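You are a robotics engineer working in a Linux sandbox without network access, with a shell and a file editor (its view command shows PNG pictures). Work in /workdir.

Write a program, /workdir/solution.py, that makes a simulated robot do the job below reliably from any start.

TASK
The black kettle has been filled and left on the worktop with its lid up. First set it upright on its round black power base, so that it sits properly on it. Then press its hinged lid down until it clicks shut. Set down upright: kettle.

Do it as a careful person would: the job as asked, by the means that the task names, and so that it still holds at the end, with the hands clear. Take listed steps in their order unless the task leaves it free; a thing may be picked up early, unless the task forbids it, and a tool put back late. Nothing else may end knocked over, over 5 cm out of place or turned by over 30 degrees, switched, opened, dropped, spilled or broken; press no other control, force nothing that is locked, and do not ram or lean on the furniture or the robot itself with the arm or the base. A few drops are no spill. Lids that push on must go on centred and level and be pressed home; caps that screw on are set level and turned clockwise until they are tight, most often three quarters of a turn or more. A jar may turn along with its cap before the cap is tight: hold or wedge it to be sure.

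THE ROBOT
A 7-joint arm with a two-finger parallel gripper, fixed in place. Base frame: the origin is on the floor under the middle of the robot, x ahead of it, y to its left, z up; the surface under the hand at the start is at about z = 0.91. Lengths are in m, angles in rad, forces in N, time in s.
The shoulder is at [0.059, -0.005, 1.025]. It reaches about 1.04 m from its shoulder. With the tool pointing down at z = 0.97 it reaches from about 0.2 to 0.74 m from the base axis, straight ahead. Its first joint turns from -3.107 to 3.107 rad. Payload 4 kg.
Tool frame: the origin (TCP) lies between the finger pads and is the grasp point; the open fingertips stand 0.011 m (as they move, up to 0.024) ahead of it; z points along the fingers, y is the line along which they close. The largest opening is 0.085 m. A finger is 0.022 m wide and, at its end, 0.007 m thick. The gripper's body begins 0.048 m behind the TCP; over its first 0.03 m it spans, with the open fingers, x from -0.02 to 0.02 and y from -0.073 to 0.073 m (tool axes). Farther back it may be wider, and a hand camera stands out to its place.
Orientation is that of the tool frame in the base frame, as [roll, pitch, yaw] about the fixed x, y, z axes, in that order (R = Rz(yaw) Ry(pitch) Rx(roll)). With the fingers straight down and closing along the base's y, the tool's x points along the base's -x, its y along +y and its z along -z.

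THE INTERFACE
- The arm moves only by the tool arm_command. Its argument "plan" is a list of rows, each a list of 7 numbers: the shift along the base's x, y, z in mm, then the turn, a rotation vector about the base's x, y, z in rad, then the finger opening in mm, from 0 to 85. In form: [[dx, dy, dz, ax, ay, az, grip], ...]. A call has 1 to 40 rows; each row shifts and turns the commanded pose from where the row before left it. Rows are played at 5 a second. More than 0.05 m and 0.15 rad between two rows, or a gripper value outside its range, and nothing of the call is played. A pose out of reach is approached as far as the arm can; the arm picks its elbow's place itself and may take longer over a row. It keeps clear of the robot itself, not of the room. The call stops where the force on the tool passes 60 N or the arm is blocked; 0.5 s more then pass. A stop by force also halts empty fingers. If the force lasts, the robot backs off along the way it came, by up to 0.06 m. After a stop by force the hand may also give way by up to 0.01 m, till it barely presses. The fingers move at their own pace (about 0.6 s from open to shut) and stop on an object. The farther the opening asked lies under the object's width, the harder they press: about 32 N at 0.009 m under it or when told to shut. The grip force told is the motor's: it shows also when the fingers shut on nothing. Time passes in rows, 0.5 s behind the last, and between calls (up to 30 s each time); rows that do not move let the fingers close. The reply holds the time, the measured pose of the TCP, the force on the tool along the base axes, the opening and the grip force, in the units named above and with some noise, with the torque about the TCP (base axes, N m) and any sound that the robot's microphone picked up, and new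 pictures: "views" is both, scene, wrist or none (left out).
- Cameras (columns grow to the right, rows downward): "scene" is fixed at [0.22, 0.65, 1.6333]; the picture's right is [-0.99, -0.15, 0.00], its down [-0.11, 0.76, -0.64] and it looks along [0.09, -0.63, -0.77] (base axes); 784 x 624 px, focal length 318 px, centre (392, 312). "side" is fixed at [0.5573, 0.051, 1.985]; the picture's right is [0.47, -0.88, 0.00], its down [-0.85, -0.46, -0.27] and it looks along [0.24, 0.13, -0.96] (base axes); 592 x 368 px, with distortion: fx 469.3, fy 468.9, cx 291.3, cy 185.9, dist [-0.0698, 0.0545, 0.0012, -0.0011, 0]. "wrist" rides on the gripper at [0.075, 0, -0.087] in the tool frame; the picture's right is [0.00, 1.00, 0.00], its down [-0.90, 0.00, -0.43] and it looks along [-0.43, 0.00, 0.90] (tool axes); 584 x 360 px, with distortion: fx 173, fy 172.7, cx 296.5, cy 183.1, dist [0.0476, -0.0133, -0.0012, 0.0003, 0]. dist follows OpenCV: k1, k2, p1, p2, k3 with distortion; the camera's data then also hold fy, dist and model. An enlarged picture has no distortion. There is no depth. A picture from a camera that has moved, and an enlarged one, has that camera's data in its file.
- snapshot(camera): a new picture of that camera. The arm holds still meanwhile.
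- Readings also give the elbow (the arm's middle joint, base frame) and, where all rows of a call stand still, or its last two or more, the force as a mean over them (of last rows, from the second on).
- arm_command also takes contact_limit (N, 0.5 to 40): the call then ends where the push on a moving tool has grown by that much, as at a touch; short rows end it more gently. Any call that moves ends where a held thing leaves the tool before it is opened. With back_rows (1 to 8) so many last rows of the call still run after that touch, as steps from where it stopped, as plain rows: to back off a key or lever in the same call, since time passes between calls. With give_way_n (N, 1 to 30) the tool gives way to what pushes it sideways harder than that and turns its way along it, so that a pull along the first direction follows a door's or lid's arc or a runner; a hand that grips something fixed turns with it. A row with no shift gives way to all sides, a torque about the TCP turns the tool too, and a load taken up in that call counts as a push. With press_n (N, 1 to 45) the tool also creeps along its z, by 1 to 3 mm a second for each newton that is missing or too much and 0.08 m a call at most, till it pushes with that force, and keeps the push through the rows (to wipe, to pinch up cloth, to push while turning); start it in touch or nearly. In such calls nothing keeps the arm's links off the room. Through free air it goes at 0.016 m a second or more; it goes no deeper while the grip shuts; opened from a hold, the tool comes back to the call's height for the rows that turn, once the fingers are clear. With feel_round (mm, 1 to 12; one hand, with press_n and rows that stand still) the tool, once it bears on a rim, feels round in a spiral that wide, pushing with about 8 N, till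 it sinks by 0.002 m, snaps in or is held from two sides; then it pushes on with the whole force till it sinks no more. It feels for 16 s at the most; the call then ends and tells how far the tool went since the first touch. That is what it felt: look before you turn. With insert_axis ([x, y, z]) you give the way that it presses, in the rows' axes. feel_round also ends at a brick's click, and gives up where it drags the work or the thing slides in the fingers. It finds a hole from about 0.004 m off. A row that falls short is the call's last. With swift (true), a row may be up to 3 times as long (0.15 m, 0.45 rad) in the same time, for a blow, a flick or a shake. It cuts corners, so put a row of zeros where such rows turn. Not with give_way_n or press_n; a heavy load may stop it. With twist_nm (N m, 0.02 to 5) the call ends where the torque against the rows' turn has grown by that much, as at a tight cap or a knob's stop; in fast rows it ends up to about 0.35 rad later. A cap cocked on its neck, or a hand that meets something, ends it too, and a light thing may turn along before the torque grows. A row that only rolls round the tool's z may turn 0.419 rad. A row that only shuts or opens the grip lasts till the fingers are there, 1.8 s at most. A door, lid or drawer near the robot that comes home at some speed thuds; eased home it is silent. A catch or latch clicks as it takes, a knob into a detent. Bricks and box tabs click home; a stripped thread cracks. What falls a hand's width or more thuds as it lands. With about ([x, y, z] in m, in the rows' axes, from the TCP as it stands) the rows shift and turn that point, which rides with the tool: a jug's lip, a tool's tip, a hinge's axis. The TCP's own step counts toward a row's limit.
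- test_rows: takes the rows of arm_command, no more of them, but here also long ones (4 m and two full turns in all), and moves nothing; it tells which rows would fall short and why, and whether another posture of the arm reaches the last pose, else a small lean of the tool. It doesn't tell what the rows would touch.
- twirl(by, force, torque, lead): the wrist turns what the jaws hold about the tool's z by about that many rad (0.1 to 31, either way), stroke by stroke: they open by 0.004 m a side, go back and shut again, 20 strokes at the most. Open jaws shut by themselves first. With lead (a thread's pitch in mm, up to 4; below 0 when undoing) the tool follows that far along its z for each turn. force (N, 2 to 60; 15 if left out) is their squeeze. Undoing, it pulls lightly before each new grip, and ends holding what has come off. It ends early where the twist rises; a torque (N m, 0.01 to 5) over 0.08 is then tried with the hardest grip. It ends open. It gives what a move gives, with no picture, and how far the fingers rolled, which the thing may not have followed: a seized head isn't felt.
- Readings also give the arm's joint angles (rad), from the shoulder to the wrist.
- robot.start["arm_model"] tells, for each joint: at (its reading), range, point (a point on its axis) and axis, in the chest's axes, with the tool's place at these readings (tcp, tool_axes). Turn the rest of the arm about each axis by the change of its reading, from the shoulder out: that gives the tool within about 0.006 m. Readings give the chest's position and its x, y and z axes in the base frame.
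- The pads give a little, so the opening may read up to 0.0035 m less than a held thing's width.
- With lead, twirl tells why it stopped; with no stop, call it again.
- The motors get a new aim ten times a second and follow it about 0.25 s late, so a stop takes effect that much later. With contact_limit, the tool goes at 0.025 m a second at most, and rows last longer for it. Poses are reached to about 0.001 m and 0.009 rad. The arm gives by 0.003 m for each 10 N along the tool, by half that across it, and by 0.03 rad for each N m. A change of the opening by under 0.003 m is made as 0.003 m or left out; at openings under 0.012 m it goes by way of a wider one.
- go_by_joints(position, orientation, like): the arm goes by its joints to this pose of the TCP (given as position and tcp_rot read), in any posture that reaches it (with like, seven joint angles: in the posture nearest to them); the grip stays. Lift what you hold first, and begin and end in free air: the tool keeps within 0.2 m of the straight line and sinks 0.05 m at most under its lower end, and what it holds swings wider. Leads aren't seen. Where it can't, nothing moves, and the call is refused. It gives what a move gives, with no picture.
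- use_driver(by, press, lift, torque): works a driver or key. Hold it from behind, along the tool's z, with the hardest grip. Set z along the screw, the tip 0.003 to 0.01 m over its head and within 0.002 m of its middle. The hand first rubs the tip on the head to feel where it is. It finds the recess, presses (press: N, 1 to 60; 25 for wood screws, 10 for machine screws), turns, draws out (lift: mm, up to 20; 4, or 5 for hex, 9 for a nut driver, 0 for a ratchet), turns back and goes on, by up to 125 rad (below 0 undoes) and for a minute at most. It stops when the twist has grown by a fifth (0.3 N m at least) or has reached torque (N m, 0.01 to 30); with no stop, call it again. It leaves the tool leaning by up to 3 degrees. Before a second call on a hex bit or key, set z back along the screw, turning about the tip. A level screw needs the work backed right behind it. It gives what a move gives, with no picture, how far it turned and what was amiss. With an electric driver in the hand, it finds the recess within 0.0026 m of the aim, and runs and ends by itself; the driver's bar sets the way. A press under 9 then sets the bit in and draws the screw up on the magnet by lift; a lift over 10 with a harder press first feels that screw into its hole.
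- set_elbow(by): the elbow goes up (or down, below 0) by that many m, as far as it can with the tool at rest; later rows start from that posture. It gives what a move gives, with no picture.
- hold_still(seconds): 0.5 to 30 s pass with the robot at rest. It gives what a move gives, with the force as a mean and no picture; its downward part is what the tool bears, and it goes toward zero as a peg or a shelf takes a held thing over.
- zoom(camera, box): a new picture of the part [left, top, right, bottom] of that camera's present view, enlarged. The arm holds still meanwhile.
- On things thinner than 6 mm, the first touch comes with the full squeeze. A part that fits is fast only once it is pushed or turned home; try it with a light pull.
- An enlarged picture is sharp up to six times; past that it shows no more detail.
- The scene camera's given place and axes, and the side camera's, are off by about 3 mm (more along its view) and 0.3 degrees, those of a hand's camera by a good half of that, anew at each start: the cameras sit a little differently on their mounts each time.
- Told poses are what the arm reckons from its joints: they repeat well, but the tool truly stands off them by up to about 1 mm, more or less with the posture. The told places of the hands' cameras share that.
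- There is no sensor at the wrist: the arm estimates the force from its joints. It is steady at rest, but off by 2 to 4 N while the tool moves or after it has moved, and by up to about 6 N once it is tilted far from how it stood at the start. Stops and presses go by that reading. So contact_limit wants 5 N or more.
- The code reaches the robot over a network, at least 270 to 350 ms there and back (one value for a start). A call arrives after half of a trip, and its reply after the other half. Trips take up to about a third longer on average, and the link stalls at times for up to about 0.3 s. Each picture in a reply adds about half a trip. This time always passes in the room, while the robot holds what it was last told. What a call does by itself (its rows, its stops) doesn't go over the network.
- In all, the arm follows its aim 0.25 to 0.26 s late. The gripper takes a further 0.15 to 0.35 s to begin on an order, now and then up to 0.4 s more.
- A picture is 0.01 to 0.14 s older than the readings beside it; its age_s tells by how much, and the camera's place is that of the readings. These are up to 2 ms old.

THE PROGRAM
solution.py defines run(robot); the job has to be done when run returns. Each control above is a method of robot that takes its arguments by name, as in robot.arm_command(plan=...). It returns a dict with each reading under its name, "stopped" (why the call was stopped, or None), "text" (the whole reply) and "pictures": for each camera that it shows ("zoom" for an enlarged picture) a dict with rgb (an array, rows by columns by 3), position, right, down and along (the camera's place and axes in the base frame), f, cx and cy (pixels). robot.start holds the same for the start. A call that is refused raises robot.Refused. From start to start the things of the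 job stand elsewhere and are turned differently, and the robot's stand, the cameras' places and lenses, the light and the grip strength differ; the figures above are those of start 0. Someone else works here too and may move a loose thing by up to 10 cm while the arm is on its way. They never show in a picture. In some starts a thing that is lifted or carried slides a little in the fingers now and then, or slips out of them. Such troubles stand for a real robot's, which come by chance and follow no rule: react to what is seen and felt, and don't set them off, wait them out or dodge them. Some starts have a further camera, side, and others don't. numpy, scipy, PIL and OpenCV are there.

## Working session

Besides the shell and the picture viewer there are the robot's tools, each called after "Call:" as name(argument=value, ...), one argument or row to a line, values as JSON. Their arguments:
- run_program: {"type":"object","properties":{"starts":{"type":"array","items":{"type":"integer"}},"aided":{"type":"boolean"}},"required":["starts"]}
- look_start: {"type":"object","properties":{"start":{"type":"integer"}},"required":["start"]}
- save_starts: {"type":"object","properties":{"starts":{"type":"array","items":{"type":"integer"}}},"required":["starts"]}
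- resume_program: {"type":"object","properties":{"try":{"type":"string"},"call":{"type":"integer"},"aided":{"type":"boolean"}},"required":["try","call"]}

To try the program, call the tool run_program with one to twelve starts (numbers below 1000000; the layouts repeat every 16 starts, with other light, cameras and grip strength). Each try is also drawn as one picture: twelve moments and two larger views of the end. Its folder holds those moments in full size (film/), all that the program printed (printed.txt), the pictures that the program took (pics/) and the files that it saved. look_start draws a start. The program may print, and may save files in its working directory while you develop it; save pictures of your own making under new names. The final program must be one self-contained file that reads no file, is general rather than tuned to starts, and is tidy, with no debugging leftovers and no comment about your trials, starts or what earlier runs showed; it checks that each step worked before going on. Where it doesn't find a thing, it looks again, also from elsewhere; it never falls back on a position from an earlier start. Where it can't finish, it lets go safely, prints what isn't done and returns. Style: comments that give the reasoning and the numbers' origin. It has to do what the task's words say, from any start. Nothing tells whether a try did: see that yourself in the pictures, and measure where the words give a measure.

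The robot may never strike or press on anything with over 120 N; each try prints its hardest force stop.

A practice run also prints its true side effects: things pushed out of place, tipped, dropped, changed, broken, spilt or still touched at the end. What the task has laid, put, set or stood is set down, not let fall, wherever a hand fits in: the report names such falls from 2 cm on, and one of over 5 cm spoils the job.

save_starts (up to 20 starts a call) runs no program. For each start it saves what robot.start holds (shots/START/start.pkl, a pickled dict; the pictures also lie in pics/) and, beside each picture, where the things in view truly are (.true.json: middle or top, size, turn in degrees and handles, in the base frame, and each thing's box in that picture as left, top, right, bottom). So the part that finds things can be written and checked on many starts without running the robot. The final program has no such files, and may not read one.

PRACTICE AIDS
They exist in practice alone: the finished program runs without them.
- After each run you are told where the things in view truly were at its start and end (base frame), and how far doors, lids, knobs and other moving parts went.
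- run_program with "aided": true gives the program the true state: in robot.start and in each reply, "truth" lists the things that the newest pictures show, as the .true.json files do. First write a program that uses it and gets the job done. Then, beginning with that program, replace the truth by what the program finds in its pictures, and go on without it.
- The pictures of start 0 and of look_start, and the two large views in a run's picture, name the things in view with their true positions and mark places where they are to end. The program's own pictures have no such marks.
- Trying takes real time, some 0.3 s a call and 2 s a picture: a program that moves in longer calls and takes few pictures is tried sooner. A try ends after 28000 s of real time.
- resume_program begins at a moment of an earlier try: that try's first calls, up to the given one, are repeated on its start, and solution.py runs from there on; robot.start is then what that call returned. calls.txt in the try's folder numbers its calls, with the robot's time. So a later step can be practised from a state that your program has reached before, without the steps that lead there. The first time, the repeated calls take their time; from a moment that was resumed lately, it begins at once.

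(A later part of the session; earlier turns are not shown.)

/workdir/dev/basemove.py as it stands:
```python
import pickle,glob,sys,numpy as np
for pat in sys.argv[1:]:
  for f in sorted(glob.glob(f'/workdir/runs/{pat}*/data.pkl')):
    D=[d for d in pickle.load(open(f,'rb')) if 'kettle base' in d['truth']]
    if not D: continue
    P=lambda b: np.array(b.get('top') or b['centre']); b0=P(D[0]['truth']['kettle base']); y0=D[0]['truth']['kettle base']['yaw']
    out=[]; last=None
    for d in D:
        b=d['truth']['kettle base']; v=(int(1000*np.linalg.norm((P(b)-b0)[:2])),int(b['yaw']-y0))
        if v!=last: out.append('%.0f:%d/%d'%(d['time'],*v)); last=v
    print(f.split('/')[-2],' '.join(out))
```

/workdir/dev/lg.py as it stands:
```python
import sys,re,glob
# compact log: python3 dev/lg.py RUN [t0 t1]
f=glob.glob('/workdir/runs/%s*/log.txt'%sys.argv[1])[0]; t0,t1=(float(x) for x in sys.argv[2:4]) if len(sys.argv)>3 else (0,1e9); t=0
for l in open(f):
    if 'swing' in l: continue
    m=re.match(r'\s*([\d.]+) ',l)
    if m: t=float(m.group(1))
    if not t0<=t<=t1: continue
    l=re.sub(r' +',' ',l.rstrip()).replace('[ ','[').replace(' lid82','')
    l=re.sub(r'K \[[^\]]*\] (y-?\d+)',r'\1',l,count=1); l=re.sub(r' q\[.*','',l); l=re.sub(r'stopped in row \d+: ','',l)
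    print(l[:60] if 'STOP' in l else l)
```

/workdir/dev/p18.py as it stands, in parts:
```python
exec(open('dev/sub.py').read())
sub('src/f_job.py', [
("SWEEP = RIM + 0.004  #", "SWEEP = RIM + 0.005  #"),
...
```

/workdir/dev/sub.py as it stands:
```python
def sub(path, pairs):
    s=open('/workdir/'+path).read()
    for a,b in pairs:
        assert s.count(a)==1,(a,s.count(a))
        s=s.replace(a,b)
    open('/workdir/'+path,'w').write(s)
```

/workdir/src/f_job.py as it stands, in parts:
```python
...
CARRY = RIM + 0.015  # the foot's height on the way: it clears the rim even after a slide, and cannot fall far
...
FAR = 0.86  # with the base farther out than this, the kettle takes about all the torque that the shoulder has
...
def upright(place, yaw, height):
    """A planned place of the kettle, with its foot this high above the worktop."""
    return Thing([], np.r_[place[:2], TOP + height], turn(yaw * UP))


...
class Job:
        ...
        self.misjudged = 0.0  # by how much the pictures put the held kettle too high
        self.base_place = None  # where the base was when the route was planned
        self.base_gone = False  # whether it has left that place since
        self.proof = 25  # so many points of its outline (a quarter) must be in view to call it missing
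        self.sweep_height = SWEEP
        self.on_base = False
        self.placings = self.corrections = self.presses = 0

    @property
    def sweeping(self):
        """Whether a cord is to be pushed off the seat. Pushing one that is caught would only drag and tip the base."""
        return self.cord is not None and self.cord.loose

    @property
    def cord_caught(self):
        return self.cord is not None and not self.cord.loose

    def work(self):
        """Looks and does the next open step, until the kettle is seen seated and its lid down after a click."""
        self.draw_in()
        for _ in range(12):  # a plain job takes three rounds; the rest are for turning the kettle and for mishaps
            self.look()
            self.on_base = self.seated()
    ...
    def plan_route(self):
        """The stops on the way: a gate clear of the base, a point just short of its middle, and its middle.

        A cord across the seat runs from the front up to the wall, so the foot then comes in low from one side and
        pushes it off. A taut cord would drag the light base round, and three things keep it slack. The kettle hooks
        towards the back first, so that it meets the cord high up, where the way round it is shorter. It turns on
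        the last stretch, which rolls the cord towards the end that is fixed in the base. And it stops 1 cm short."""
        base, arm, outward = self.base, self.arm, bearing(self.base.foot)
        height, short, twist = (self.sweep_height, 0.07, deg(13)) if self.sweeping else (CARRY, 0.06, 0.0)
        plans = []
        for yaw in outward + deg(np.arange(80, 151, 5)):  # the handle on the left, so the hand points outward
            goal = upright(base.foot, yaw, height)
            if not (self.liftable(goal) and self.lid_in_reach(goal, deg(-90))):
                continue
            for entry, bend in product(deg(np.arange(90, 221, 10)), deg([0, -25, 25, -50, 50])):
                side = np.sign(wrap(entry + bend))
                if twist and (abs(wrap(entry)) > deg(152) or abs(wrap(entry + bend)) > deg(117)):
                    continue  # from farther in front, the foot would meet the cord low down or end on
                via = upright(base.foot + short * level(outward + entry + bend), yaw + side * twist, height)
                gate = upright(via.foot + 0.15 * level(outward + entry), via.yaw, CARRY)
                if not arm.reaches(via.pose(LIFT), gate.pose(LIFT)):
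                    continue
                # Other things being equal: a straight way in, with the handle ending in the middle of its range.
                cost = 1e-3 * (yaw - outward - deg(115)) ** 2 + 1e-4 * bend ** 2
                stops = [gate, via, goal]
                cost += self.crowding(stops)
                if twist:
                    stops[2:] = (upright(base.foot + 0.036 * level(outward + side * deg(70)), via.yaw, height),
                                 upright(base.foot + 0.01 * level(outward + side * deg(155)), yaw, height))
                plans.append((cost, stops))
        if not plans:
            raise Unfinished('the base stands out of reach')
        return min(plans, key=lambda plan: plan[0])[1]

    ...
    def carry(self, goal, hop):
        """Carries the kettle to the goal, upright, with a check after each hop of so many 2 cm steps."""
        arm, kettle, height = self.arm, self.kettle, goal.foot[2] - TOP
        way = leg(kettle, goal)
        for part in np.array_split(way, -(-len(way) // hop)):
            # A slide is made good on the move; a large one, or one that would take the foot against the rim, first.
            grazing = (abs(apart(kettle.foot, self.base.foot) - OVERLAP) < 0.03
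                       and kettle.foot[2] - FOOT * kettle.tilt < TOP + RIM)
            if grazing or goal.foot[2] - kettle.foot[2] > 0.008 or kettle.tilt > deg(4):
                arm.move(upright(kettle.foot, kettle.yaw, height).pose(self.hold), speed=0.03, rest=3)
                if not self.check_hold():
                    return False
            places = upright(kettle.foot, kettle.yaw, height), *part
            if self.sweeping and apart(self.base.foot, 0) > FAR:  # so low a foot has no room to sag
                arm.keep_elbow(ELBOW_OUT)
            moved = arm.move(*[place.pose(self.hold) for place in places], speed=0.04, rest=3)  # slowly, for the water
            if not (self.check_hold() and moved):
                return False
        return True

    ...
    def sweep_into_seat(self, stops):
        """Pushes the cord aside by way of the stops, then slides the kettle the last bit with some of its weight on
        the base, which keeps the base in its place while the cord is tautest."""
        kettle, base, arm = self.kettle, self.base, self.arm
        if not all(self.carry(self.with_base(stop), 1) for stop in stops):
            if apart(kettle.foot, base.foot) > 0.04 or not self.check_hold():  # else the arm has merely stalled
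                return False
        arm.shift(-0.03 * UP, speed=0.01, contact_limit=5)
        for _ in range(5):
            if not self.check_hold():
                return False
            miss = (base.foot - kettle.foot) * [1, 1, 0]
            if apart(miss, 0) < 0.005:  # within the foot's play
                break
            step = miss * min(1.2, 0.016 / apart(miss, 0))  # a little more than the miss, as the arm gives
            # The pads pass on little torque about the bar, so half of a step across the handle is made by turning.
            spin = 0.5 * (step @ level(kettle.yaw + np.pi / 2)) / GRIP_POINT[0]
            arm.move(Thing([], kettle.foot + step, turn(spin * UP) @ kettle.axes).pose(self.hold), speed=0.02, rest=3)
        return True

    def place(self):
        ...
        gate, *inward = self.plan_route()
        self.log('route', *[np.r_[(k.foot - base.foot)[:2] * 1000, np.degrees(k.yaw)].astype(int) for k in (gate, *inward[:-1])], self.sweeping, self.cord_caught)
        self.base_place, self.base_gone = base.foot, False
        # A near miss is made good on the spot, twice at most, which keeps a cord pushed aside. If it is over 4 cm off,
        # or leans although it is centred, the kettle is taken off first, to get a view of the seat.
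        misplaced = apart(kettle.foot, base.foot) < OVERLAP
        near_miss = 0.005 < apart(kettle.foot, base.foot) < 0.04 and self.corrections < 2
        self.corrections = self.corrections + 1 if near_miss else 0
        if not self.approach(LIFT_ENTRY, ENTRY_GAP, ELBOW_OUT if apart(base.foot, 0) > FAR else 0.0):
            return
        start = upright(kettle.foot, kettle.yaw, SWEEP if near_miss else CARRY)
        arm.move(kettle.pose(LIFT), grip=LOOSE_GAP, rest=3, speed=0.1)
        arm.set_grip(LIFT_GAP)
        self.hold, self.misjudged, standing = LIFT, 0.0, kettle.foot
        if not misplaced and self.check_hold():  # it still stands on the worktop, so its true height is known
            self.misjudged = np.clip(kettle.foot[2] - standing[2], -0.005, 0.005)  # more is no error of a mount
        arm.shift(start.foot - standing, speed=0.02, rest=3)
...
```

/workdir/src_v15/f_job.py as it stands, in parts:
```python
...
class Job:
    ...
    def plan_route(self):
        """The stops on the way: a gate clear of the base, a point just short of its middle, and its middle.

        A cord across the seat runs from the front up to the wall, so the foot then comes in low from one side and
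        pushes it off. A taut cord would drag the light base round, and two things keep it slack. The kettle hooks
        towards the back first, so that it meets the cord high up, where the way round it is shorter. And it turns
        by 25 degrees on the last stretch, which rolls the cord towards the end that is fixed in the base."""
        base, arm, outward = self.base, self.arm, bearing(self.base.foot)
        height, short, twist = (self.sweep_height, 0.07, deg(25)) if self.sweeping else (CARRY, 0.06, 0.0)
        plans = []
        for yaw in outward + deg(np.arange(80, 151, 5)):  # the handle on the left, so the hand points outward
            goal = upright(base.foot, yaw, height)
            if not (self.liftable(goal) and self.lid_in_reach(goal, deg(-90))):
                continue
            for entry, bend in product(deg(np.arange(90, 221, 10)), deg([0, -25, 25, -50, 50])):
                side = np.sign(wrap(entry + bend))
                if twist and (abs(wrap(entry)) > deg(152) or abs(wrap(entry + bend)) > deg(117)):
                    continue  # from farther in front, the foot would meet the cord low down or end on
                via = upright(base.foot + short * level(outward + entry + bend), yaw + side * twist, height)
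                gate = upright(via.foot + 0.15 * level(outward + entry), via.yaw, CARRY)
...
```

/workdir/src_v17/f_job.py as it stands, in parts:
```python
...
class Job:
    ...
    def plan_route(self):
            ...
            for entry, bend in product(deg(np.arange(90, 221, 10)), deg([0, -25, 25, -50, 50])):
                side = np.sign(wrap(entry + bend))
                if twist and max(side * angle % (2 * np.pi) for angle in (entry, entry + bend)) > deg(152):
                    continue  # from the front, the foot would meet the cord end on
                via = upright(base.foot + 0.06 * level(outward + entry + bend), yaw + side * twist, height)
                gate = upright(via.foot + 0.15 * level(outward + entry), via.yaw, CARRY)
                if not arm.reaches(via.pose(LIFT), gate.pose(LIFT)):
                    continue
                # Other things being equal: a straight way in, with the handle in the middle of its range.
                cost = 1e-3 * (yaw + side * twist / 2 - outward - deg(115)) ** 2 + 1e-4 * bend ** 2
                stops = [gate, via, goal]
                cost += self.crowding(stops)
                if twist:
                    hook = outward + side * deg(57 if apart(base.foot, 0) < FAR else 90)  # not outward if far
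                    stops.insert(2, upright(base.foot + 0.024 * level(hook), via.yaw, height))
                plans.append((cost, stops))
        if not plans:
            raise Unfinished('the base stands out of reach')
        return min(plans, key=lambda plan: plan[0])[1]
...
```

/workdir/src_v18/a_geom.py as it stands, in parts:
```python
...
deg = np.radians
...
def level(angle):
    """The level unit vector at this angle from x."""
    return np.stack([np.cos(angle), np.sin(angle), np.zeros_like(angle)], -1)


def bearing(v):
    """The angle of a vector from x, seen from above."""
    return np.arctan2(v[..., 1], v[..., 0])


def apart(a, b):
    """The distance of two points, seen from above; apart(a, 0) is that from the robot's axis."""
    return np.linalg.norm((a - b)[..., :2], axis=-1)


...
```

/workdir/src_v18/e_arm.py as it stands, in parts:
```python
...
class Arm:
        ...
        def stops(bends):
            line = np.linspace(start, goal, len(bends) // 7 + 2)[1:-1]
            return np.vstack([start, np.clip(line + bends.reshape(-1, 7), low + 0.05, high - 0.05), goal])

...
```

```bash
cd /workdir; grep -h " route" runs/091*/log.txt | sed 's/\.0//g'; python3 dev/lg.py 091_start333 112 150 | grep -v elbow | cut -c1-150; ls runs/091_start333; ls dev
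```

```text
 24.6 route     [-101, 189, 124] [-13, 68, 124] [20, 29, 124] 1 0
 24.6 route     [-50, 209, 129] [4, 69, 129] [17, 31, 129] 1 0
 24.5 route     [-113, 182, 142] [-17, 67, 142] [18, 31, 142] 1 0
 23.1 route     [-100, 190, 123] [-13, 68, 123] [20, 29, 123] 1 0
112.1 hold y124 ln[0.2 0.4] s0.48 B s0.54 k-b[10 43 22] | eK[4 -1 0] ey0.4 eB[3 0] T k-b[10 44 23] ln[-0.6 -0.7] by52 n113 | F[0 1 -10] g43.2/22
115.4 hold y124 ln[-0.1 -1. ] s0.47 B s0.53 k-b[19 30 23] | eK[-1 -1 0] ey-0.5 eB[3 0] T k-b[23 30 23] ln[-0.1 -0.7] by52 n116 | F[-2 2 -8] g43.2/21
119.2 hold y121 ln[-0.1 0.3] s0.52 B s0.54 k-b[12 22 24] | eK[-7 -5 1] ey-2.1 eB[3 0] T k-b[22 27 23] ln[0. 2.1] by52 n114 | F[1 1 -8] g43.2/22
 STOP the arm was blocked; the commanded pose is now the mea
123.9 hold y116 ln[0.9 0.8] s0.40 B s0.56 k-b[2 12 17] | eK[-8 -4 -4] ey-2.0 eB[4 -1] T k-b[14 15 22] ln[1.2 3.3] by52 n115 | F[-2 2 -6] g42.9/20
123.9 hold y116 ln[1.5 2.2] s0.49 B s0.57 k-b[6 11 23] | eK[-5 -4 1] ey-2.0 eB[4 -1] T k-b[14 15 22] ln[1.2 3.3] by52 n115 | F[-2 2 -6] g42.9/20
 STOP the force on the tool changed by as much as was asked;
128.4 hold y118 ln[2.3 5.2] s0.53 B s0.56 k-b[13 15 22] | eK[0 0 -1] ey-0.2 eB[4 -1] T k-b[17 14 23] ln[2.6 4.5] by52 n116 | F[-1 3 -4] g42.9/19
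132.4 hold y125 ln[1.6 2.4] s0.56 B s0.56 k-b[5 8 18] | eK[1 1 -1] ey-0.5 eB[3 0] T k-b[8 7 19] ln[2. 1.2] by53 n113 | F[1 3 -4] g41.9/17
136.1 hold y130 ln[0.7 1.7] s0.54 B s0.55 k-b[2 4 17] | eK[1 0 -1] ey-0.1 eB[3 0] T k-b[4 4 18] ln[0.9 0.7] by53 n112 | F[1 4 -3] g42.2/18
 STOP the force on the tool changed by as much as was asked;
139.7 down y130 ln[2.3 2.1] s0.54 B s0.55 k-b[4 5 18] | eK[2 1 -1] ey0.5 eB[3 0] T k-b[5 4 20] ln[2.6 0.6] by53 | F[0 2 -3] g42.2/18
calls.txt
data.pkl
film
film.png
log.txt
pics
printed.txt
solution.py
b1.py
b2.py
b3.py
basemove.py
brief.py
build.sh
clr.py
cm.py
cm2.py
cm3.py
cm4.py
cordtop.py
e1.py
e2.py
e3.py
e4.py
e5.py
e6.py
e7.py
e8.py
ebs.py
elb.py
final.sh
grips.py
h.py
hook.py
kin.py
lg.py
lib.py
lid.py
mos.py
ms.py
near.py
off.py
ovb.py
p1.py
p18.py
q1.py
r1.py
reg2.py
regress.py
replan.py
res.sh
rimfit.py
rimfit2.py
room.py
rp.py
s1.py
s2.py
s3.py
s4.py
s5.py
s6.py
s7.py
sag.py
shape0.py
shifted.py
show.sh
sim.py
sub.py
sweep.sh
t1.py
t10.py
t11.py
t12.py
t2.py
t3.py
t4.py
t5.py
t6.py
t7.py
t8.py
t9.py
tri.py
tri2.py
trk.py
trk2.py
trk3.py
trk4.py
trk5.py
u1.py
u2.py
u3.py
u4.py
u5.py
u6.py
v13.py
vg.py
w1.py
w2.py
w3.py
w4.py
w5.py
x1.py
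x2.py
x3.py
x4.py
x_capture.py
x_cord.py
x_cord2.py
x_expA.py
x_expB.py
x_expC.py
x_moved.py
x_nolid.py
x_peek.py
x_pinch.py
x_press.py
x_resume.py
x_trouble.py
x_twist.py
x_wrist.py
y1.py
y2.py
y3.py
y4.py
```

```bash
cd /workdir; cat > dev/p19.py <<'EOF'
exec(open('dev/sub.py').read())
sub('src/f_job.py', [
('''        pushes it off. A taut cord would drag the light base round, and three things keep it slack. The kettle hooks
        towards the back first, so that it meets the cord high up, where the way round it is shorter. It turns on
        the last stretch, which rolls the cord towards the end that is fixed in the base. And it stops 1 cm short."""
        base, arm, outward = self.base, self.arm, bearing(self.base.foot)
        height, short, twist = (self.sweep_height, 0.07, deg(13)) if self.sweeping else (CARRY, 0.06, 0.0)
''', '''        pushes it off. A taut cord would drag the light base round, and two things keep it slack. The kettle hooks
        towards the back first, so that it meets the cord high up, where the way round it is shorter. And it turns
        on the last stretch, which rolls the cord towards the end that is fixed in the base. Far out, the arm has
        the reach for only half that turn, so the hook is wider there and the route ends 1 cm short."""
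        base, arm, outward = self.base, self.arm, bearing(self.base.foot)
        twist, hook, slant, shy = (deg(13), 0.036, deg(70), 0.01) if self.far else (deg(25), 0.024, deg(57), 0.0)
        height, short, twist = (self.sweep_height, 0.07, twist) if self.sweeping else (CARRY, 0.06, 0.0)
'''),
('''                cost = 1e-3 * (yaw - outward - deg(115)) ** 2 + 1e-4 * bend ** 2
''', '''                cost = 1e-3 * (yaw + side * twist / 2 - outward - deg(115)) ** 2 + 1e-4 * bend ** 2
'''),
('''with the handle ending in the middle of its range.''', '''with the handle in the middle of its range.'''),
('''                    stops[2:] = (upright(base.foot + 0.036 * level(outward + side * deg(70)), via.yaw, height),
                                 upright(base.foot + 0.01 * level(outward + side * deg(155)), yaw, height))
''', '''                    stops[2:] = (upright(base.foot + hook * level(outward + side * slant), via.yaw, height),
                                 upright(base.foot + shy * level(outward + side * deg(155)), yaw, height))
'''),
('''    @property
    def cord_caught(self):
''', '''    @property
    def far(self):
        return apart(self.base.foot, 0) > FAR

    @property
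    def cord_caught(self):
'''),
("if self.sweeping and apart(self.base.foot, 0) > FAR:", "if self.sweeping and self.far:"),
("ELBOW_OUT if apart(base.foot, 0) > FAR else 0.0", "ELBOW_OUT if self.far else 0.0"),
])
EOF
python3 dev/p19.py && sh dev/build.sh && echo built
```

```text
built
```

Call:
run_program(
  starts=[306,322,210,334],
  aided=true,
)

```text
start 306: the program ran to its end; ended at 219 s after 128 calls; force stops 0; side effects: none; picture: runs/092_start306/film.png
truly, at the start (base frame, m): kettle middle [0.625, 0.229, 1.008], turned 119.0 degrees; kettle base top [0.805, -0.117, 0.927], turned 55.0 degrees; kettle lid middle [0.614, 0.248, 1.166], turned to 81.9 degrees (shut 0.0, open 82.0); hob power key middle [0.332, -0.028, 0.916], slid to -0.0 (shut 0.0, open 0.002); hob minus key middle [0.303, -0.056, 0.916], slid to -0.0 (shut 0.0, open 0.002); hob plus key middle [0.275, -0.084, 0.916], slid to -0.0 (shut 0.0, open 0.002); kettle switch middle [0.697, 0.297, 0.932], turned to -0.0 degrees (shut 0.0, open 14.0); pan lid middle [0.403, -0.233, 1.021], turned -135.0 degrees; dryer water tank middle [0.636, 0.131, 0.762], slid to 0.0 (shut 0.0, open 0.26); saucepan middle [0.387, -0.287, 0.967], turned -107.0 degrees; dryer dial middle [0.336, -0.008, 0.762], turned to 0.0 degrees (shut 0.0, open 300.0); kettle cord middle [0.819, -0.138, 1.03]; pan lid middle [0.608, -0.29, 1.031], turned -135.0 degrees; kettle base middle [0.805, -0.117, 0.921], turned 55.0 degrees; stew pan middle [0.608, -0.29, 0.964], turned -135.0 degrees; toaster browning dial middle [0.892, 0.119, 0.948], turned to 100.0 degrees (shut 0.0, open 250.0)
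truly, at the end (base frame, m): kettle middle [0.788, -0.1, 1.024], turned 129.0 degrees; kettle base top [0.806, -0.13, 0.927], turned 65.0 degrees; kettle lid middle [0.805, -0.122, 1.125], turned to -0.0 degrees (shut 0.0, open 82.0); pan lid middle [0.403, -0.233, 1.021], turned -135.0 degrees
truly, parts that move: kettle lid turns from 0 (shut) to 82 (open) degrees: 81.9 at the start, -0 to 81.9 on the way, -0 at the end; hob power key slides from 0 (shut) to 2 (open) mm: -0 at the start, -0 to -0 on the way, -0 at the end; hob minus key slides from 0 (shut) to 2 (open) mm: -0 at the start, -0 to -0 on the way, -0 at the end; hob plus key slides from 0 (shut) to 2 (open) mm: -0 at the start, -0 to -0 on the way, -0 at the end; kettle switch turns from 0 (shut) to 14 (open) degrees: -0 at the start, -0 to -0 on the way, 0 at the end; dryer water tank slides from 0 (shut) to 260 (open) mm: 0 at the start, 0 to 0 on the way, 0 at the end; dryer dial turns from 0 (shut) to 300 (open) degrees: 0 at the start, 0 to 0 on the way, 0 at the end; toaster browning dial turns from 0 (shut) to 250 (open) degrees: 100 at the start, 100 to 100 on the way, 100 at the end
Done: the kettle sits on its base, and its lid has clicked shut.

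start 322: the program ran to its end; ended at 326 s after 170 calls; force stops 0; side effects: none; picture: runs/092_start322/film.png
truly, at the start (base frame, m): kettle middle [0.625, 0.229, 1.008], turned 119.0 degrees; kettle base top [0.805, -0.117, 0.927], turned 55.0 degrees; kettle lid middle [0.614, 0.248, 1.166], turned to 81.9 degrees (shut 0.0, open 82.0); hob power key middle [0.332, -0.028, 0.916], slid to -0.0 (shut 0.0, open 0.002); hob minus key middle [0.303, -0.056, 0.916], slid to -0.0 (shut 0.0, open 0.002); hob plus key middle [0.275, -0.084, 0.916], slid to -0.0 (shut 0.0, open 0.002); kettle switch middle [0.697, 0.297, 0.932], turned to -0.0 degrees (shut 0.0, open 14.0); pan lid middle [0.403, -0.233, 1.021], turned -135.0 degrees; dryer water tank middle [0.636, 0.131, 0.762], slid to 0.0 (shut 0.0, open 0.26); hob one zone key middle [0.233, -0.127, 0.916], slid to -0.0 (shut 0.0, open 0.002); saucepan middle [0.387, -0.287, 0.967], turned -107.0 degrees; dryer dial middle [0.336, -0.008, 0.762], turned to 0.0 degrees (shut 0.0, open 300.0); kettle cord middle [0.819, -0.138, 1.03]; dryer power button middle [0.288, -0.059, 0.795], slid to -0.0 (shut 0.0, open 0.003); pan lid middle [0.608, -0.29, 1.031], turned -135.0 degrees; hob two zone key middle [0.204, -0.155, 0.916], slid to -0.0 (shut 0.0, open 0.002)
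truly, at the end (base frame, m): kettle middle [0.776, -0.121, 1.024], turned 149.0 degrees; kettle base top [0.806, -0.141, 0.927], turned 74.0 degrees; kettle lid middle [0.799, -0.137, 1.125], turned to -0.0 degrees (shut 0.0, open 82.0); hob power key middle [0.332, -0.028, 0.916], slid to -0.0 (shut 0.0, open 0.002); pan lid middle [0.403, -0.233, 1.021], turned -135.0 degrees; hob minus key middle [0.303, -0.056, 0.916], slid to -0.0 (shut 0.0, open 0.002); kettle switch middle [0.806, -0.027, 0.948], turned to 0.0 degrees (shut 0.0, open 14.0)
truly, parts that move: kettle lid turns from 0 (shut) to 82 (open) degrees: 81.9 at the start, -0 to 81.9 on the way, -0 at the end; hob power key slides from 0 (shut) to 2 (open) mm: -0 at the start, -0 to -0 on the way, -0 at the end; hob minus key slides from 0 (shut) to 2 (open) mm: -0 at the start, -0 to -0 on the way, -0 at the end; hob plus key slides from 0 (shut) to 2 (open) mm: -0 at the start, -0 to -0 on the way, -0 at the end; kettle switch turns from 0 (shut) to 14 (open) degrees: -0 at the start, -0 to -0 on the way, 0 at the end; dryer water tank slides from 0 (shut) to 260 (open) mm: 0 at the start, 0 to 0 on the way, 0 at the end; hob one zone key slides from 0 (shut) to 2 (open) mm: -0 at the start, -0 to -0 on the way, -0 at the end; dryer dial turns from 0 (shut) to 300 (open) degrees: 0 at the start, 0 to 0 on the way, 0 at the end
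Done: the kettle sits on its base, and its lid has clicked shut.

start 210: the program ran to its end; ended at 250 s after 134 calls; force stops 0; side effects: none; picture: runs/092_start210/film.png
truly, at the start (base frame, m): kettle middle [0.625, 0.229, 1.008], turned 119.0 degrees; kettle base top [0.805, -0.117, 0.927], turned 55.0 degrees; kettle lid middle [0.614, 0.248, 1.166], turned to 81.9 degrees (shut 0.0, open 82.0); hob power key middle [0.332, -0.028, 0.916], slid to -0.0 (shut 0.0, open 0.002); hob minus key middle [0.303, -0.056, 0.916], slid to -0.0 (shut 0.0, open 0.002); hob plus key middle [0.275, -0.084, 0.916], slid to -0.0 (shut 0.0, open 0.002); kettle switch middle [0.697, 0.297, 0.932], turned to -0.0 degrees (shut 0.0, open 14.0); pan lid middle [0.403, -0.233, 1.021], turned -135.0 degrees; dryer water tank middle [0.636, 0.131, 0.762], slid to 0.0 (shut 0.0, open 0.26); saucepan middle [0.387, -0.287, 0.967], turned -107.0 degrees; kettle cord middle [0.819, -0.138, 1.03]; pan lid middle [0.608, -0.29, 1.031], turned -135.0 degrees; kettle base middle [0.805, -0.117, 0.921], turned 55.0 degrees; stew pan middle [0.608, -0.29, 0.964], turned -135.0 degrees; toaster browning dial middle [0.892, 0.119, 0.948], turned to 100.0 degrees (shut 0.0, open 250.0)
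truly, at the end (base frame, m): kettle middle [0.784, -0.105, 1.024], turned 145.0 degrees; kettle base top [0.808, -0.128, 0.927], turned 65.0 degrees; kettle lid middle [0.807, -0.122, 1.125], turned to -0.0 degrees (shut 0.0, open 82.0); pan lid middle [0.403, -0.233, 1.021], turned -135.0 degrees
truly, parts that move: kettle lid turns from 0 (shut) to 82 (open) degrees: 81.9 at the start, -0 to 81.9 on the way, -0 at the end; hob power key slides from 0 (shut) to 2 (open) mm: -0 at the start, -0 to -0 on the way, -0 at the end; hob minus key slides from 0 (shut) to 2 (open) mm: -0 at the start, -0 to -0 on the way, -0 at the end; hob plus key slides from 0 (shut) to 2 (open) mm: -0 at the start, -0 to -0 on the way, -0 at the end; kettle switch turns from 0 (shut) to 14 (open) degrees: -0 at the start, -0 to -0 on the way, 0 at the end; dryer water tank slides from 0 (shut) to 260 (open) mm: 0 at the start, 0 to 0 on the way, 0 at the end; toaster browning dial turns from 0 (shut) to 250 (open) degrees: 100 at the start, 100 to 100 on the way, 100 at the end; toaster cancel button slides from 0 (shut) to 2 (open) mm: -0 at the start, -0 to -0 on the way, -0 at the end
Done: the kettle sits on its base, and its lid has clicked shut.

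start 334: the program ran to its end; ended at 239 s after 124 calls; force stops 0; side effects: none; picture: runs/092_start334/film.png
truly, at the start (base frame, m): kettle middle [0.71, 0.178, 1.008], turned 108.0 degrees; kettle base top [0.823, -0.149, 0.927], turned 58.0 degrees; kettle lid middle [0.703, 0.199, 1.166], turned to 81.9 degrees (shut 0.0, open 82.0); hob power key middle [0.332, -0.098, 0.916], slid to -0.0 (shut 0.0, open 0.002); hob minus key middle [0.303, -0.127, 0.916], slid to -0.0 (shut 0.0, open 0.002); hob plus key middle [0.275, -0.155, 0.916], slid to -0.0 (shut 0.0, open 0.002); dryer water tank middle [0.636, 0.06, 0.762], slid to 0.0 (shut 0.0, open 0.26); pan lid middle [0.403, -0.304, 1.021], turned -135.0 degrees; kettle switch middle [0.794, 0.231, 0.932], turned to -0.0 degrees (shut 0.0, open 14.0); dryer dial middle [0.336, -0.079, 0.762], turned to 0.0 degrees (shut 0.0, open 300.0); kettle cord middle [0.827, -0.192, 1.03]; dryer power button middle [0.288, -0.129, 0.795], slid to -0.0 (shut 0.0, open 0.003); saucepan middle [0.387, -0.357, 0.967], turned -107.0 degrees; toaster browning dial middle [0.892, 0.048, 0.948], turned to 100.0 degrees (shut 0.0, open 250.0); kettle base middle [0.823, -0.149, 0.921], turned 58.0 degrees; pan lid middle [0.608, -0.361, 1.031], turned -135.0 degrees
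truly, at the end (base frame, m): kettle middle [0.809, -0.124, 1.024], turned 126.0 degrees; kettle base top [0.823, -0.15, 0.927], turned 59.0 degrees; kettle lid middle [0.825, -0.147, 1.125], turned to -0.0 degrees (shut 0.0, open 82.0); hob power key middle [0.332, -0.098, 0.916], slid to -0.0 (shut 0.0, open 0.002)
truly, parts that move: kettle lid turns from 0 (shut) to 82 (open) degrees: 81.9 at the start, -0 to 81.9 on the way, -0 at the end; hob power key slides from 0 (shut) to 2 (open) mm: -0 at the start, -0 to -0 on the way, -0 at the end; hob minus key slides from 0 (shut) to 2 (open) mm: -0 at the start, -0 to -0 on the way, -0 at the end; hob plus key slides from 0 (shut) to 2 (open) mm: -0 at the start, -0 to -0 on the way, -0 at the end; dryer water tank slides from 0 (shut) to 260 (open) mm: 0 at the start, 0 to 0 on the way, 0 at the end; kettle switch turns from 0 (shut) to 14 (open) degrees: -0 at the start, -0 to -0 on the way, 0 at the end; dryer dial turns from 0 (shut) to 300 (open) degrees: 0 at the start, 0 to 0 on the way, 0 at the end; dryer power button slides from 0 (shut) to 3 (open) mm: -0 at the start, -0 to -0 on the way, -0 at the end
Done: the kettle sits on its base, and its lid has clicked shut.
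```

```bash
cd /workdir; cp final_v4.py solution.py; cp -r src src_v19; python3 dev/basemove.py 092; python3 dev/lg.py 092_start322 105 275 | cut -c1-150; echo; python3 dev/lg.py 092_start210 112 160 | cut -c1-150
```

```text
092_start210 12:0/0 136:0/1 140:3/3 145:10/9 149:11/9 153:11/10
092_start306 13:0/0 126:4/3 133:5/4 137:12/9 155:13/10
092_start322 13:0/0 114:0/1 123:1/1 126:2/2 132:3/3 219:3/4 228:12/10 232:19/15 255:24/19
092_start334 13:0/0 131:1/1
105.5 hold y136 ln[-1.2 -0. ] s0.56 B s0.59 k-b[6 37 25] | eK[2 3 -1] ey0.2 eB[0 -1] T k-b[4 34 27] ln[-0.6 -0.6] by55 n73 | F[-3 2 -12] g46.0/17
109.8 hold y139 ln[-0.6 -0.9] s0.57 B s0.57 k-b[17 22 24] | eK[3 3 -1] ey0.3 eB[0 0] T k-b[14 19 25] ln[0.1 -1.6] by55 n86 | F[-2 2 -12] g46.5/18
113.5 hold y137 ln[-0.5 -1.3] s0.57 B s0.57 k-b[17 23 23] | eK[3 2 -2] ey0.1 eB[0 -1] T k-b[14 20 25] ln[0.1 -1.8] by56 n84 | F[-2 1 -12] g46.5/19
118.3 hold y130 ln[-0.7 -1.2] s0.61 B s0.58 k-b[15 18 25] | eK[3 1 -1] ey-0.4 eB[0 -1] T k-b[12 16 26] ln[-0.2 -1.6] by56 n90 | F[0 1 -14] g46.5/20
122.6 hold y126 ln[0.5 -1.6] s0.47 B s0.58 k-b[17 12 20] | eK[6 -1 -6] ey-0.5 eB[0 0] T k-b[12 12 26] ln[0.8 -2.3] by56 n87 | F[-1 0 -11] g45.2/16
126.4 hold y128 ln[-3. -2.3] s0.57 B s0.58 k-b[11 17 26] | eK[3 0 -1] ey-0.8 eB[0 0] T k-b[7 17 27] ln[-2.3 -2.4] by57 n92 | F[-1 1 -13] g46.0/18
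131.5 hold y125 ln[1.6 -1.9] s0.40 B s0.60 k-b[27 10 16] | eK[15 -7 -11] ey-1.0 eB[0 0] T k-b[12 17 27] ln[-0.6 -3.5] by58 n77 | F[-3 2 -10] g44.7/16
131.5 hold y126 ln[-0.6 -2.6] s0.46 B s0.57 k-b[23 13 18] | eK[11 -4 -9] ey-0.2 eB[0 0] T k-b[12 17 27] ln[-0.6 -3.5] by58 n77 | F[-3 2 -10] g44.7/16
 STOP the force on the tool changed by as much as was asked;
135.9 down y126 ln[0.8 -1.8] s0.46 B s0.57 k-b[25 12 18] | eK[10 -4 -9] ey-0.8 eB[0 0] T k-b[16 16 27] ln[0.8 -2.8] by58 | F[-2 1 -8] g44.7/15
 STOP the held thing left the tool; the commanded pose is no
156.9 find 0.48 0.7 0.34
156.9 kettle y121 ln[-0.8 3.5] s0.48 B s0.57 k-b[20 18 19] | eK[2 -1 -2] ey0.5 eB[0 0] T k-b[18 19 21] ln[-0.7 3.2] by58 | F[-1 0 2] g46.7/0
166.8 base y122 ln[-0.9 3.5] s0.54 B s0.68 k-b[20 19 19] | eK[4 -1 -2] ey1.0 eB[2 -1] T k-b[18 19 21] ln[-0.7 3.2] by58 | F[-1 0 0] g46.7/0
166.8 route [-88.0, 181.0, 136.0] [10.0, 69.0, 136.0] [15.0, 17.0, 136.0] 1.0 0.0
194.3 ready y121 ln[-0.7 3.7] s0.55 B s0.68 k-b[18 22 21] | eK[2 2 0] ey0.6 eB[2 -1] T k-b[18 19 21] ln[-0.7 3.2] by58 | F[-1 0 4] g46.7/0
206.5 hold y120 ln[-1.2 3.6] s0.60 B s0.57 k-b[16 22 20] | eK[2 1 0] ey0.3 eB[2 -1] T k-b[17 20 21] ln[-1.1 3.3] by58 n84 | F[-1 1 -12] g44.0/16
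210.9 hold y125 ln[1.3 1.3] s0.62 B s0.54 k-b[27 25 36] | eK[0 0 0] ey-0.1 eB[2 -1] T k-b[29 24 36] ln[1.6 1.3] by58 n97 | F[-1 1 -13] g45.2/19
 STOP the force on the tool changed by as much as was asked;
214.8 hold y125 ln[2.2 2. ] s0.59 B s0.55 k-b[30 26 24] | eK[2 1 0] ey0.3 eB[2 -1] T k-b[30 24 24] ln[2.2 1.5] by58 n86 | F[-2 2 -7] g45.2/19
218.9 hold y134 ln[2. 3.9] s0.54 B s0.55 k-b[28 25 22] | eK[1 0 0] ey0.3 eB[2 -1] T k-b[29 25 22] ln[1.7 3.7] by59 n81 | F[1 2 -10] g45.2/17
222.9 hold y138 ln[1.6 3.9] s0.53 B s0.60 k-b[17 15 20] | eK[3 1 -1] ey0.6 eB[2 -1] T k-b[16 13 21] ln[1.7 3.3] by59 n77 | F[-1 1 -11] g45.5/17
227.8 hold y142 ln[1.5 4.2] s0.60 B s0.59 k-b[6 14 19] | eK[2 3 -1] ey0.7 eB[2 0] T k-b[5 11 20] ln[2. 3.3] by65 n80 | F[-2 2 -9] g45.5/18
231.7 hold y146 ln[1.3 4. ] s0.59 B s0.73 k-b[0 6 18] | eK[3 5 -2] ey1.1 eB[2 1] T k-b[-2 2 20] ln[1.8 2.8] by70 n84 | F[-1 4 -9] g45.5/16
 STOP the force on the tool changed by as much as was asked;
236.7 down y147 ln[1.8 3.5] s0.59 B s0.73 k-b[-1 -1 18] | eK[3 6 -1] ey0.9 eB[2 6] T k-b[-2 -2 20] ln[2.7 1.7] by74 | F[0 2 -6] g45.5/18
255.2 find 0.54 0.66 0.34
255.2 kettle y150 ln[1.4 0. ] s0.54 B s0.73 k-b[-1 -1 20] | eK[3 2 4] ey1.6 eB[2 6] T k-b[-3 2 16] ln[0.1 -0. ] by74 | F[-1 -1 -1] g47.3/0
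265.0 base y150 ln[0.8 0.2] s0.59 B s0.55 k-b[-1 5 16] | eK[5 1 0] ey1.5 eB[3 -1] T k-b[-3 2 16] ln[0.1 -0. ] by74 | F[-2 2 -2] g47.3/0

115.4 hold y138 ln[0.1 0.1] s0.64 B s0.62 k-b[16 21 29] | eK[5 2 2] ey0.7 eB[4 -1] T k-b[16 18 27] ln[-0.1 -0.3] by55 n42 | F[0 5 -11] g45.6/19
119.4 hold y132 ln[-0.1 1.3] s0.60 B s0.60 k-b[16 19 28] | eK[2 1 1] ey-0.5 eB[4 -1] T k-b[18 17 27] ln[0.1 1.1] by55 n42 | F[1 3 -12] g46.1/18
123.5 hold y129 ln[0.4 1.4] s0.64 B s0.56 k-b[18 18 29] | eK[5 2 2] ey0.7 eB[4 -1] T k-b[17 15 27] ln[0.5 1. ] by55 n39 | F[0 3 -13] g46.1/19
128.7 hold y125 ln[-1.1 0.7] s0.64 B s0.57 k-b[16 15 24] | eK[3 0 1] ey0.5 eB[4 -1] T k-b[17 14 23] ln[-1.2 0.8] by55 n34 | F[0 4 -13] g47.5/19
133.5 hold y121 ln[-0.3 -1. ] s0.57 B s0.49 k-b[17 10 25] | eK[4 1 1] ey0.8 eB[3 -1] T k-b[17 8 24] ln[-0.3 -1.2] by55 n22 | F[1 4 -13] g46.1/20
 STOP the force on the tool changed by as much as was asked;
136.4 hold y121 ln[0.4 -0.6] s0.53 B s0.52 k-b[19 9 23] | eK[3 1 -1] ey0.5 eB[3 -1] T k-b[19 8 25] ln[1.1 -0.6] by56 n18 | F[1 3 -10] g45.6/20
140.4 hold y129 ln[0.7 -0.8] s0.64 B s0.45 k-b[13 9 24] | eK[4 1 0] ey0.7 eB[3 0] T k-b[12 8 25] ln[1.1 -1.2] by58 n33 | F[1 4 -10] g45.1/19
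145.0 hold y137 ln[1.5 -3.4] s0.44 B s0.55 k-b[2 8 12] | eK[9 1 -11] ey-0.4 eB[4 0] T k-b[-3 7 23] ln[0.8 -5.6] by64 n40 | F[0 2 -8] g42.7/18
148.7 hold y143 ln[-0.2 -3.8] s0.57 B s0.65 k-b[1 7 19] | eK[4 2 -3] ey0.1 eB[4 0] T k-b[1 5 22] ln[0.6 -4.6] by64 n57 | F[2 3 -10] g42.7/18
152.9 hold y151 ln[-0.4 -4.4] s0.51 B s0.67 k-b[7 8 15] | eK[4 5 -8] ey-0.5 eB[4 0] T k-b[8 3 23] ln[1.4 -6.1] by65 n52 | F[2 4 -6] g41.3/19
 STOP the force on the tool changed by as much as was asked;
156.5 down y151 ln[-0. -4.6] s0.51 B s0.67 k-b[6 8 13] | eK[1 5 -11] ey-0.8 eB[4 0] T k-b[9 3 24] ln[3.1 -5.9] by65 | F[0 2 -5] g40.8/17
```

```bash
cd /workdir; cat > dev/p20.py <<'EOF'
exec(open('dev/sub.py').read())
sub('src/f_job.py', [
("        the base, which keeps the base in its place while the cord is tautest.", "        the base, which steadies the base while the cord is tautest."),
("            # The pads pass on little torque about the bar, so half of a step across the handle is made by turning.\n",
 "            # Pushed across its handle, the kettle swings and lags, so the hand goes round it by half a step more.\n"),
])
EOF
python3 dev/p20.py; sh dev/final.sh; cp solution.py final_v5.py; cp -r src src_v20; grep -n "def plan_route" -A36 solution.py; grep -n "def bring_over_seat" -A70 solution.py; grep -n -i "log\|debug\|trial\|start [0-9]\|layout\|pickle\|open(" solution.py | head
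```

```text
python3.13: No module named pyflakes
1254 solution.py
987:    def plan_route(self):
988-        """The stops on the way: a gate clear of the base, a point just short of its middle, and its middle.
989-
990-        A cord across the seat runs from the front up to the wall, so the foot then comes in low from one side and
991-        pushes it off. A taut cord would drag the light base round, and two things keep it slack. The kettle hooks
992-        towards the back first, so that it meets the cord high up, where the way round it is shorter. And it turns
993-        on the last stretch, which rolls the cord towards the end that is fixed in the base. Far out, the arm has
994-        the reach for only half that turn, so the hook is wider there and the route ends 1 cm short."""
995-        base, arm, outward = self.base, self.arm, bearing(self.base.foot)
996-        twist, hook, slant, shy = (deg(13), 0.036, deg(70), 0.01) if self.far else (deg(25), 0.024, deg(57), 0.0)
997-        height, short, twist = (self.sweep_height, 0.07, twist) if self.sweeping else (CARRY, 0.06, 0.0)
998-        plans = []
999-        for yaw in outward + deg(np.arange(80, 151, 5)):  # the handle on the left, so the hand points outward
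1000-            goal = upright(base.foot, yaw, height)
1001-            if not (self.liftable(goal) and self.lid_in_reach(goal, deg(-90))):
1002-                continue
1003-            for entry, bend in product(deg(np.arange(90, 221, 10)), deg([0, -25, 25, -50, 50])):
1004-                side = np.sign(wrap(entry + bend))
1005-                if twist and (abs(wrap(entry)) > deg(152) or abs(wrap(entry + bend)) > deg(117)):
1006-                    continue  # from farther in front, the foot would meet the cord low down or end on
1007-                via = upright(base.foot + short * level(outward + entry + bend), yaw + side * twist, height)
1008-                gate = upright(via.foot + 0.15 * level(outward + entry), via.yaw, CARRY)
1009-                if not arm.reaches(via.pose(LIFT), gate.pose(LIFT)):
1010-                    continue
1011-                # Other things being equal: a straight way in, with the handle in the middle of its range.
1012-                cost = 1e-3 * (yaw + side * twist / 2 - outward - deg(115)) ** 2 + 1e-4 * bend ** 2
1013-                stops = [gate, via, goal]
1014-                cost += self.crowding(stops)
1015-                if twist:
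1016-                    stops[2:] = (upright(base.foot + hook * level(outward + side * slant), via.yaw, height),
1017-                                 upright(base.foot + shy * level(outward + side * deg(155)), yaw, height))
1018-                plans.append((cost, stops))
1019-        if not plans:
1020-            raise Unfinished('the base stands out of reach')
1021-        return min(plans, key=lambda plan: plan[0])[1]
1022-
1023-    def crowding(self, stops):
1114:    def bring_over_seat(self, stops):
1115-        """Carries the kettle by way of the stops to just above the middle of the seat."""
1116-        kettle, base = self.kettle, self.base
1117-        if not all(self.carry(self.with_base(stop), 2) for stop in stops):
1118-            return False
1119-        for _ in range(2):
1120-            centred = apart(kettle.foot, base.foot) <= 0.003 and kettle.tilt <= deg(1)
1121-            if not (centred or self.carry(upright(base.foot, kettle.yaw, SWEEP), 2)):
1122-                return False
1123-        return True
1124-
1125-    def sweep_into_seat(self, stops):
1126-        """Pushes the cord aside by way of the stops, then slides the kettle the last bit with some of its weight on
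1127-        the base, which steadies the base while the cord is tautest."""
1128-        kettle, base, arm = self.kettle, self.base, self.arm
1129-        if not all(self.carry(self.with_base(stop), 1) for stop in stops):
1130-            if apart(kettle.foot, base.foot) > 0.04 or not self.check_hold():  # else the arm has merely stalled
1131-                return False
1132-        arm.shift(-0.03 * UP, speed=0.01, contact_limit=5)
1133-        for _ in range(5):
1134-            if not self.check_hold():
1135-                return False
1136-            miss = (base.foot - kettle.foot) * [1, 1, 0]
1137-            if apart(miss, 0) < 0.005:  # within the foot's play
1138-                break
1139-            step = miss * min(1.2, 0.016 / apart(miss, 0))  # a little more than the miss, as the arm gives
1140-            # Pushed across its handle, the kettle swings and lags, so the hand goes round it by half a step more.
1141-            spin = 0.5 * (step @ level(kettle.yaw + np.pi / 2)) / GRIP_POINT[0]
1142-            arm.move(Thing([], kettle.foot + step, turn(spin * UP) @ kettle.axes).pose(self.hold), speed=0.02, rest=3)
1143-        return True
1144-
1145-    def place(self):
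1146-        """Lifts the kettle and sets it on the base or, if anything is amiss, down where it stands safely."""
1147-        arm, kettle, base = self.arm, self.kettle, self.base
1148-        if self.base_gone and apart(base.foot, self.base_place) > 0.02:
1149-            self.sweep_height += 0.004  # the foot may have pushed it there
1150-        elif self.base_gone:
1151-            self.proof += 20  # it was there all the time, and the same shadow would hide it again
1152-        gate, *inward = self.plan_route()
1153-        self.base_place, self.base_gone = base.foot, False
1154-        # A near miss is made good on the spot, twice at most, which keeps a cord pushed aside. If it is over 4 cm off,
1155-        # or leans although it is centred, the kettle is taken off first, to get a view of the seat.
1156-        misplaced = apart(kettle.foot, base.foot) < OVERLAP
1157-        near_miss = 0.005 < apart(kettle.foot, base.foot) < 0.04 and self.corrections < 2
1158-        self.corrections = self.corrections + 1 if near_miss else 0
1159-        if not self.approach(LIFT_ENTRY, ENTRY_GAP, ELBOW_OUT if self.far else 0.0):
1160-            return
1161-        start = upright(kettle.foot, kettle.yaw, SWEEP if near_miss else CARRY)
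1162-        arm.move(kettle.pose(LIFT), grip=LOOSE_GAP, rest=3, speed=0.1)
1163-        arm.set_grip(LIFT_GAP)
1164-        self.hold, self.misjudged, standing = LIFT, 0.0, kettle.foot
1165-        if not misplaced and self.check_hold():  # it still stands on the worktop, so its true height is known
1166-            self.misjudged = np.clip(kettle.foot[2] - standing[2], -0.005, 0.005)  # more is no error of a mount
1167-        arm.shift(start.foot - standing, speed=0.02, rest=3)
1168-        bring_home = self.sweep_into_seat if self.sweeping else self.bring_over_seat
1169-        if near_miss:
1170-            arrived = self.check_hold() and bring_home([start])
1171-        else:
1172-            arrived = self.check_hold() and self.carry(gate, 3) and not misplaced and bring_home(inward)
1173-            self.placings += arrived
1174-        if self.holding and not arrived:
1175-            # Half over the base it would tip off the rim. If the base has gone, only the place it came from is sure.
1176-            away = apart(kettle.foot, base.foot)
1177-            stops = [self.with_base(gate)] if away < OVERLAP and (away > 0.05 or self.base_gone) else []
1178-            for stop in stops + ([start] if self.base_gone and not misplaced else []):
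1179-                arm.move(*[place.pose(self.hold) for place in leg(kettle, stop)], speed=0.04)
1180-                self.follow()
1181-        self.put_down()
1182-
1183-    def put_down(self):
1184-        """Lowers the kettle until most of its weight is off the hand, frees the bar and leaves."""
211:        # In logarithms, a step is the same under any light and colour cast; the 10 damps the grain in the dark.
212:        self.shades = np.log(cv2.GaussianBlur(self.rgb.astype(np.float32), (0, 0), 0.9) + 10)
```

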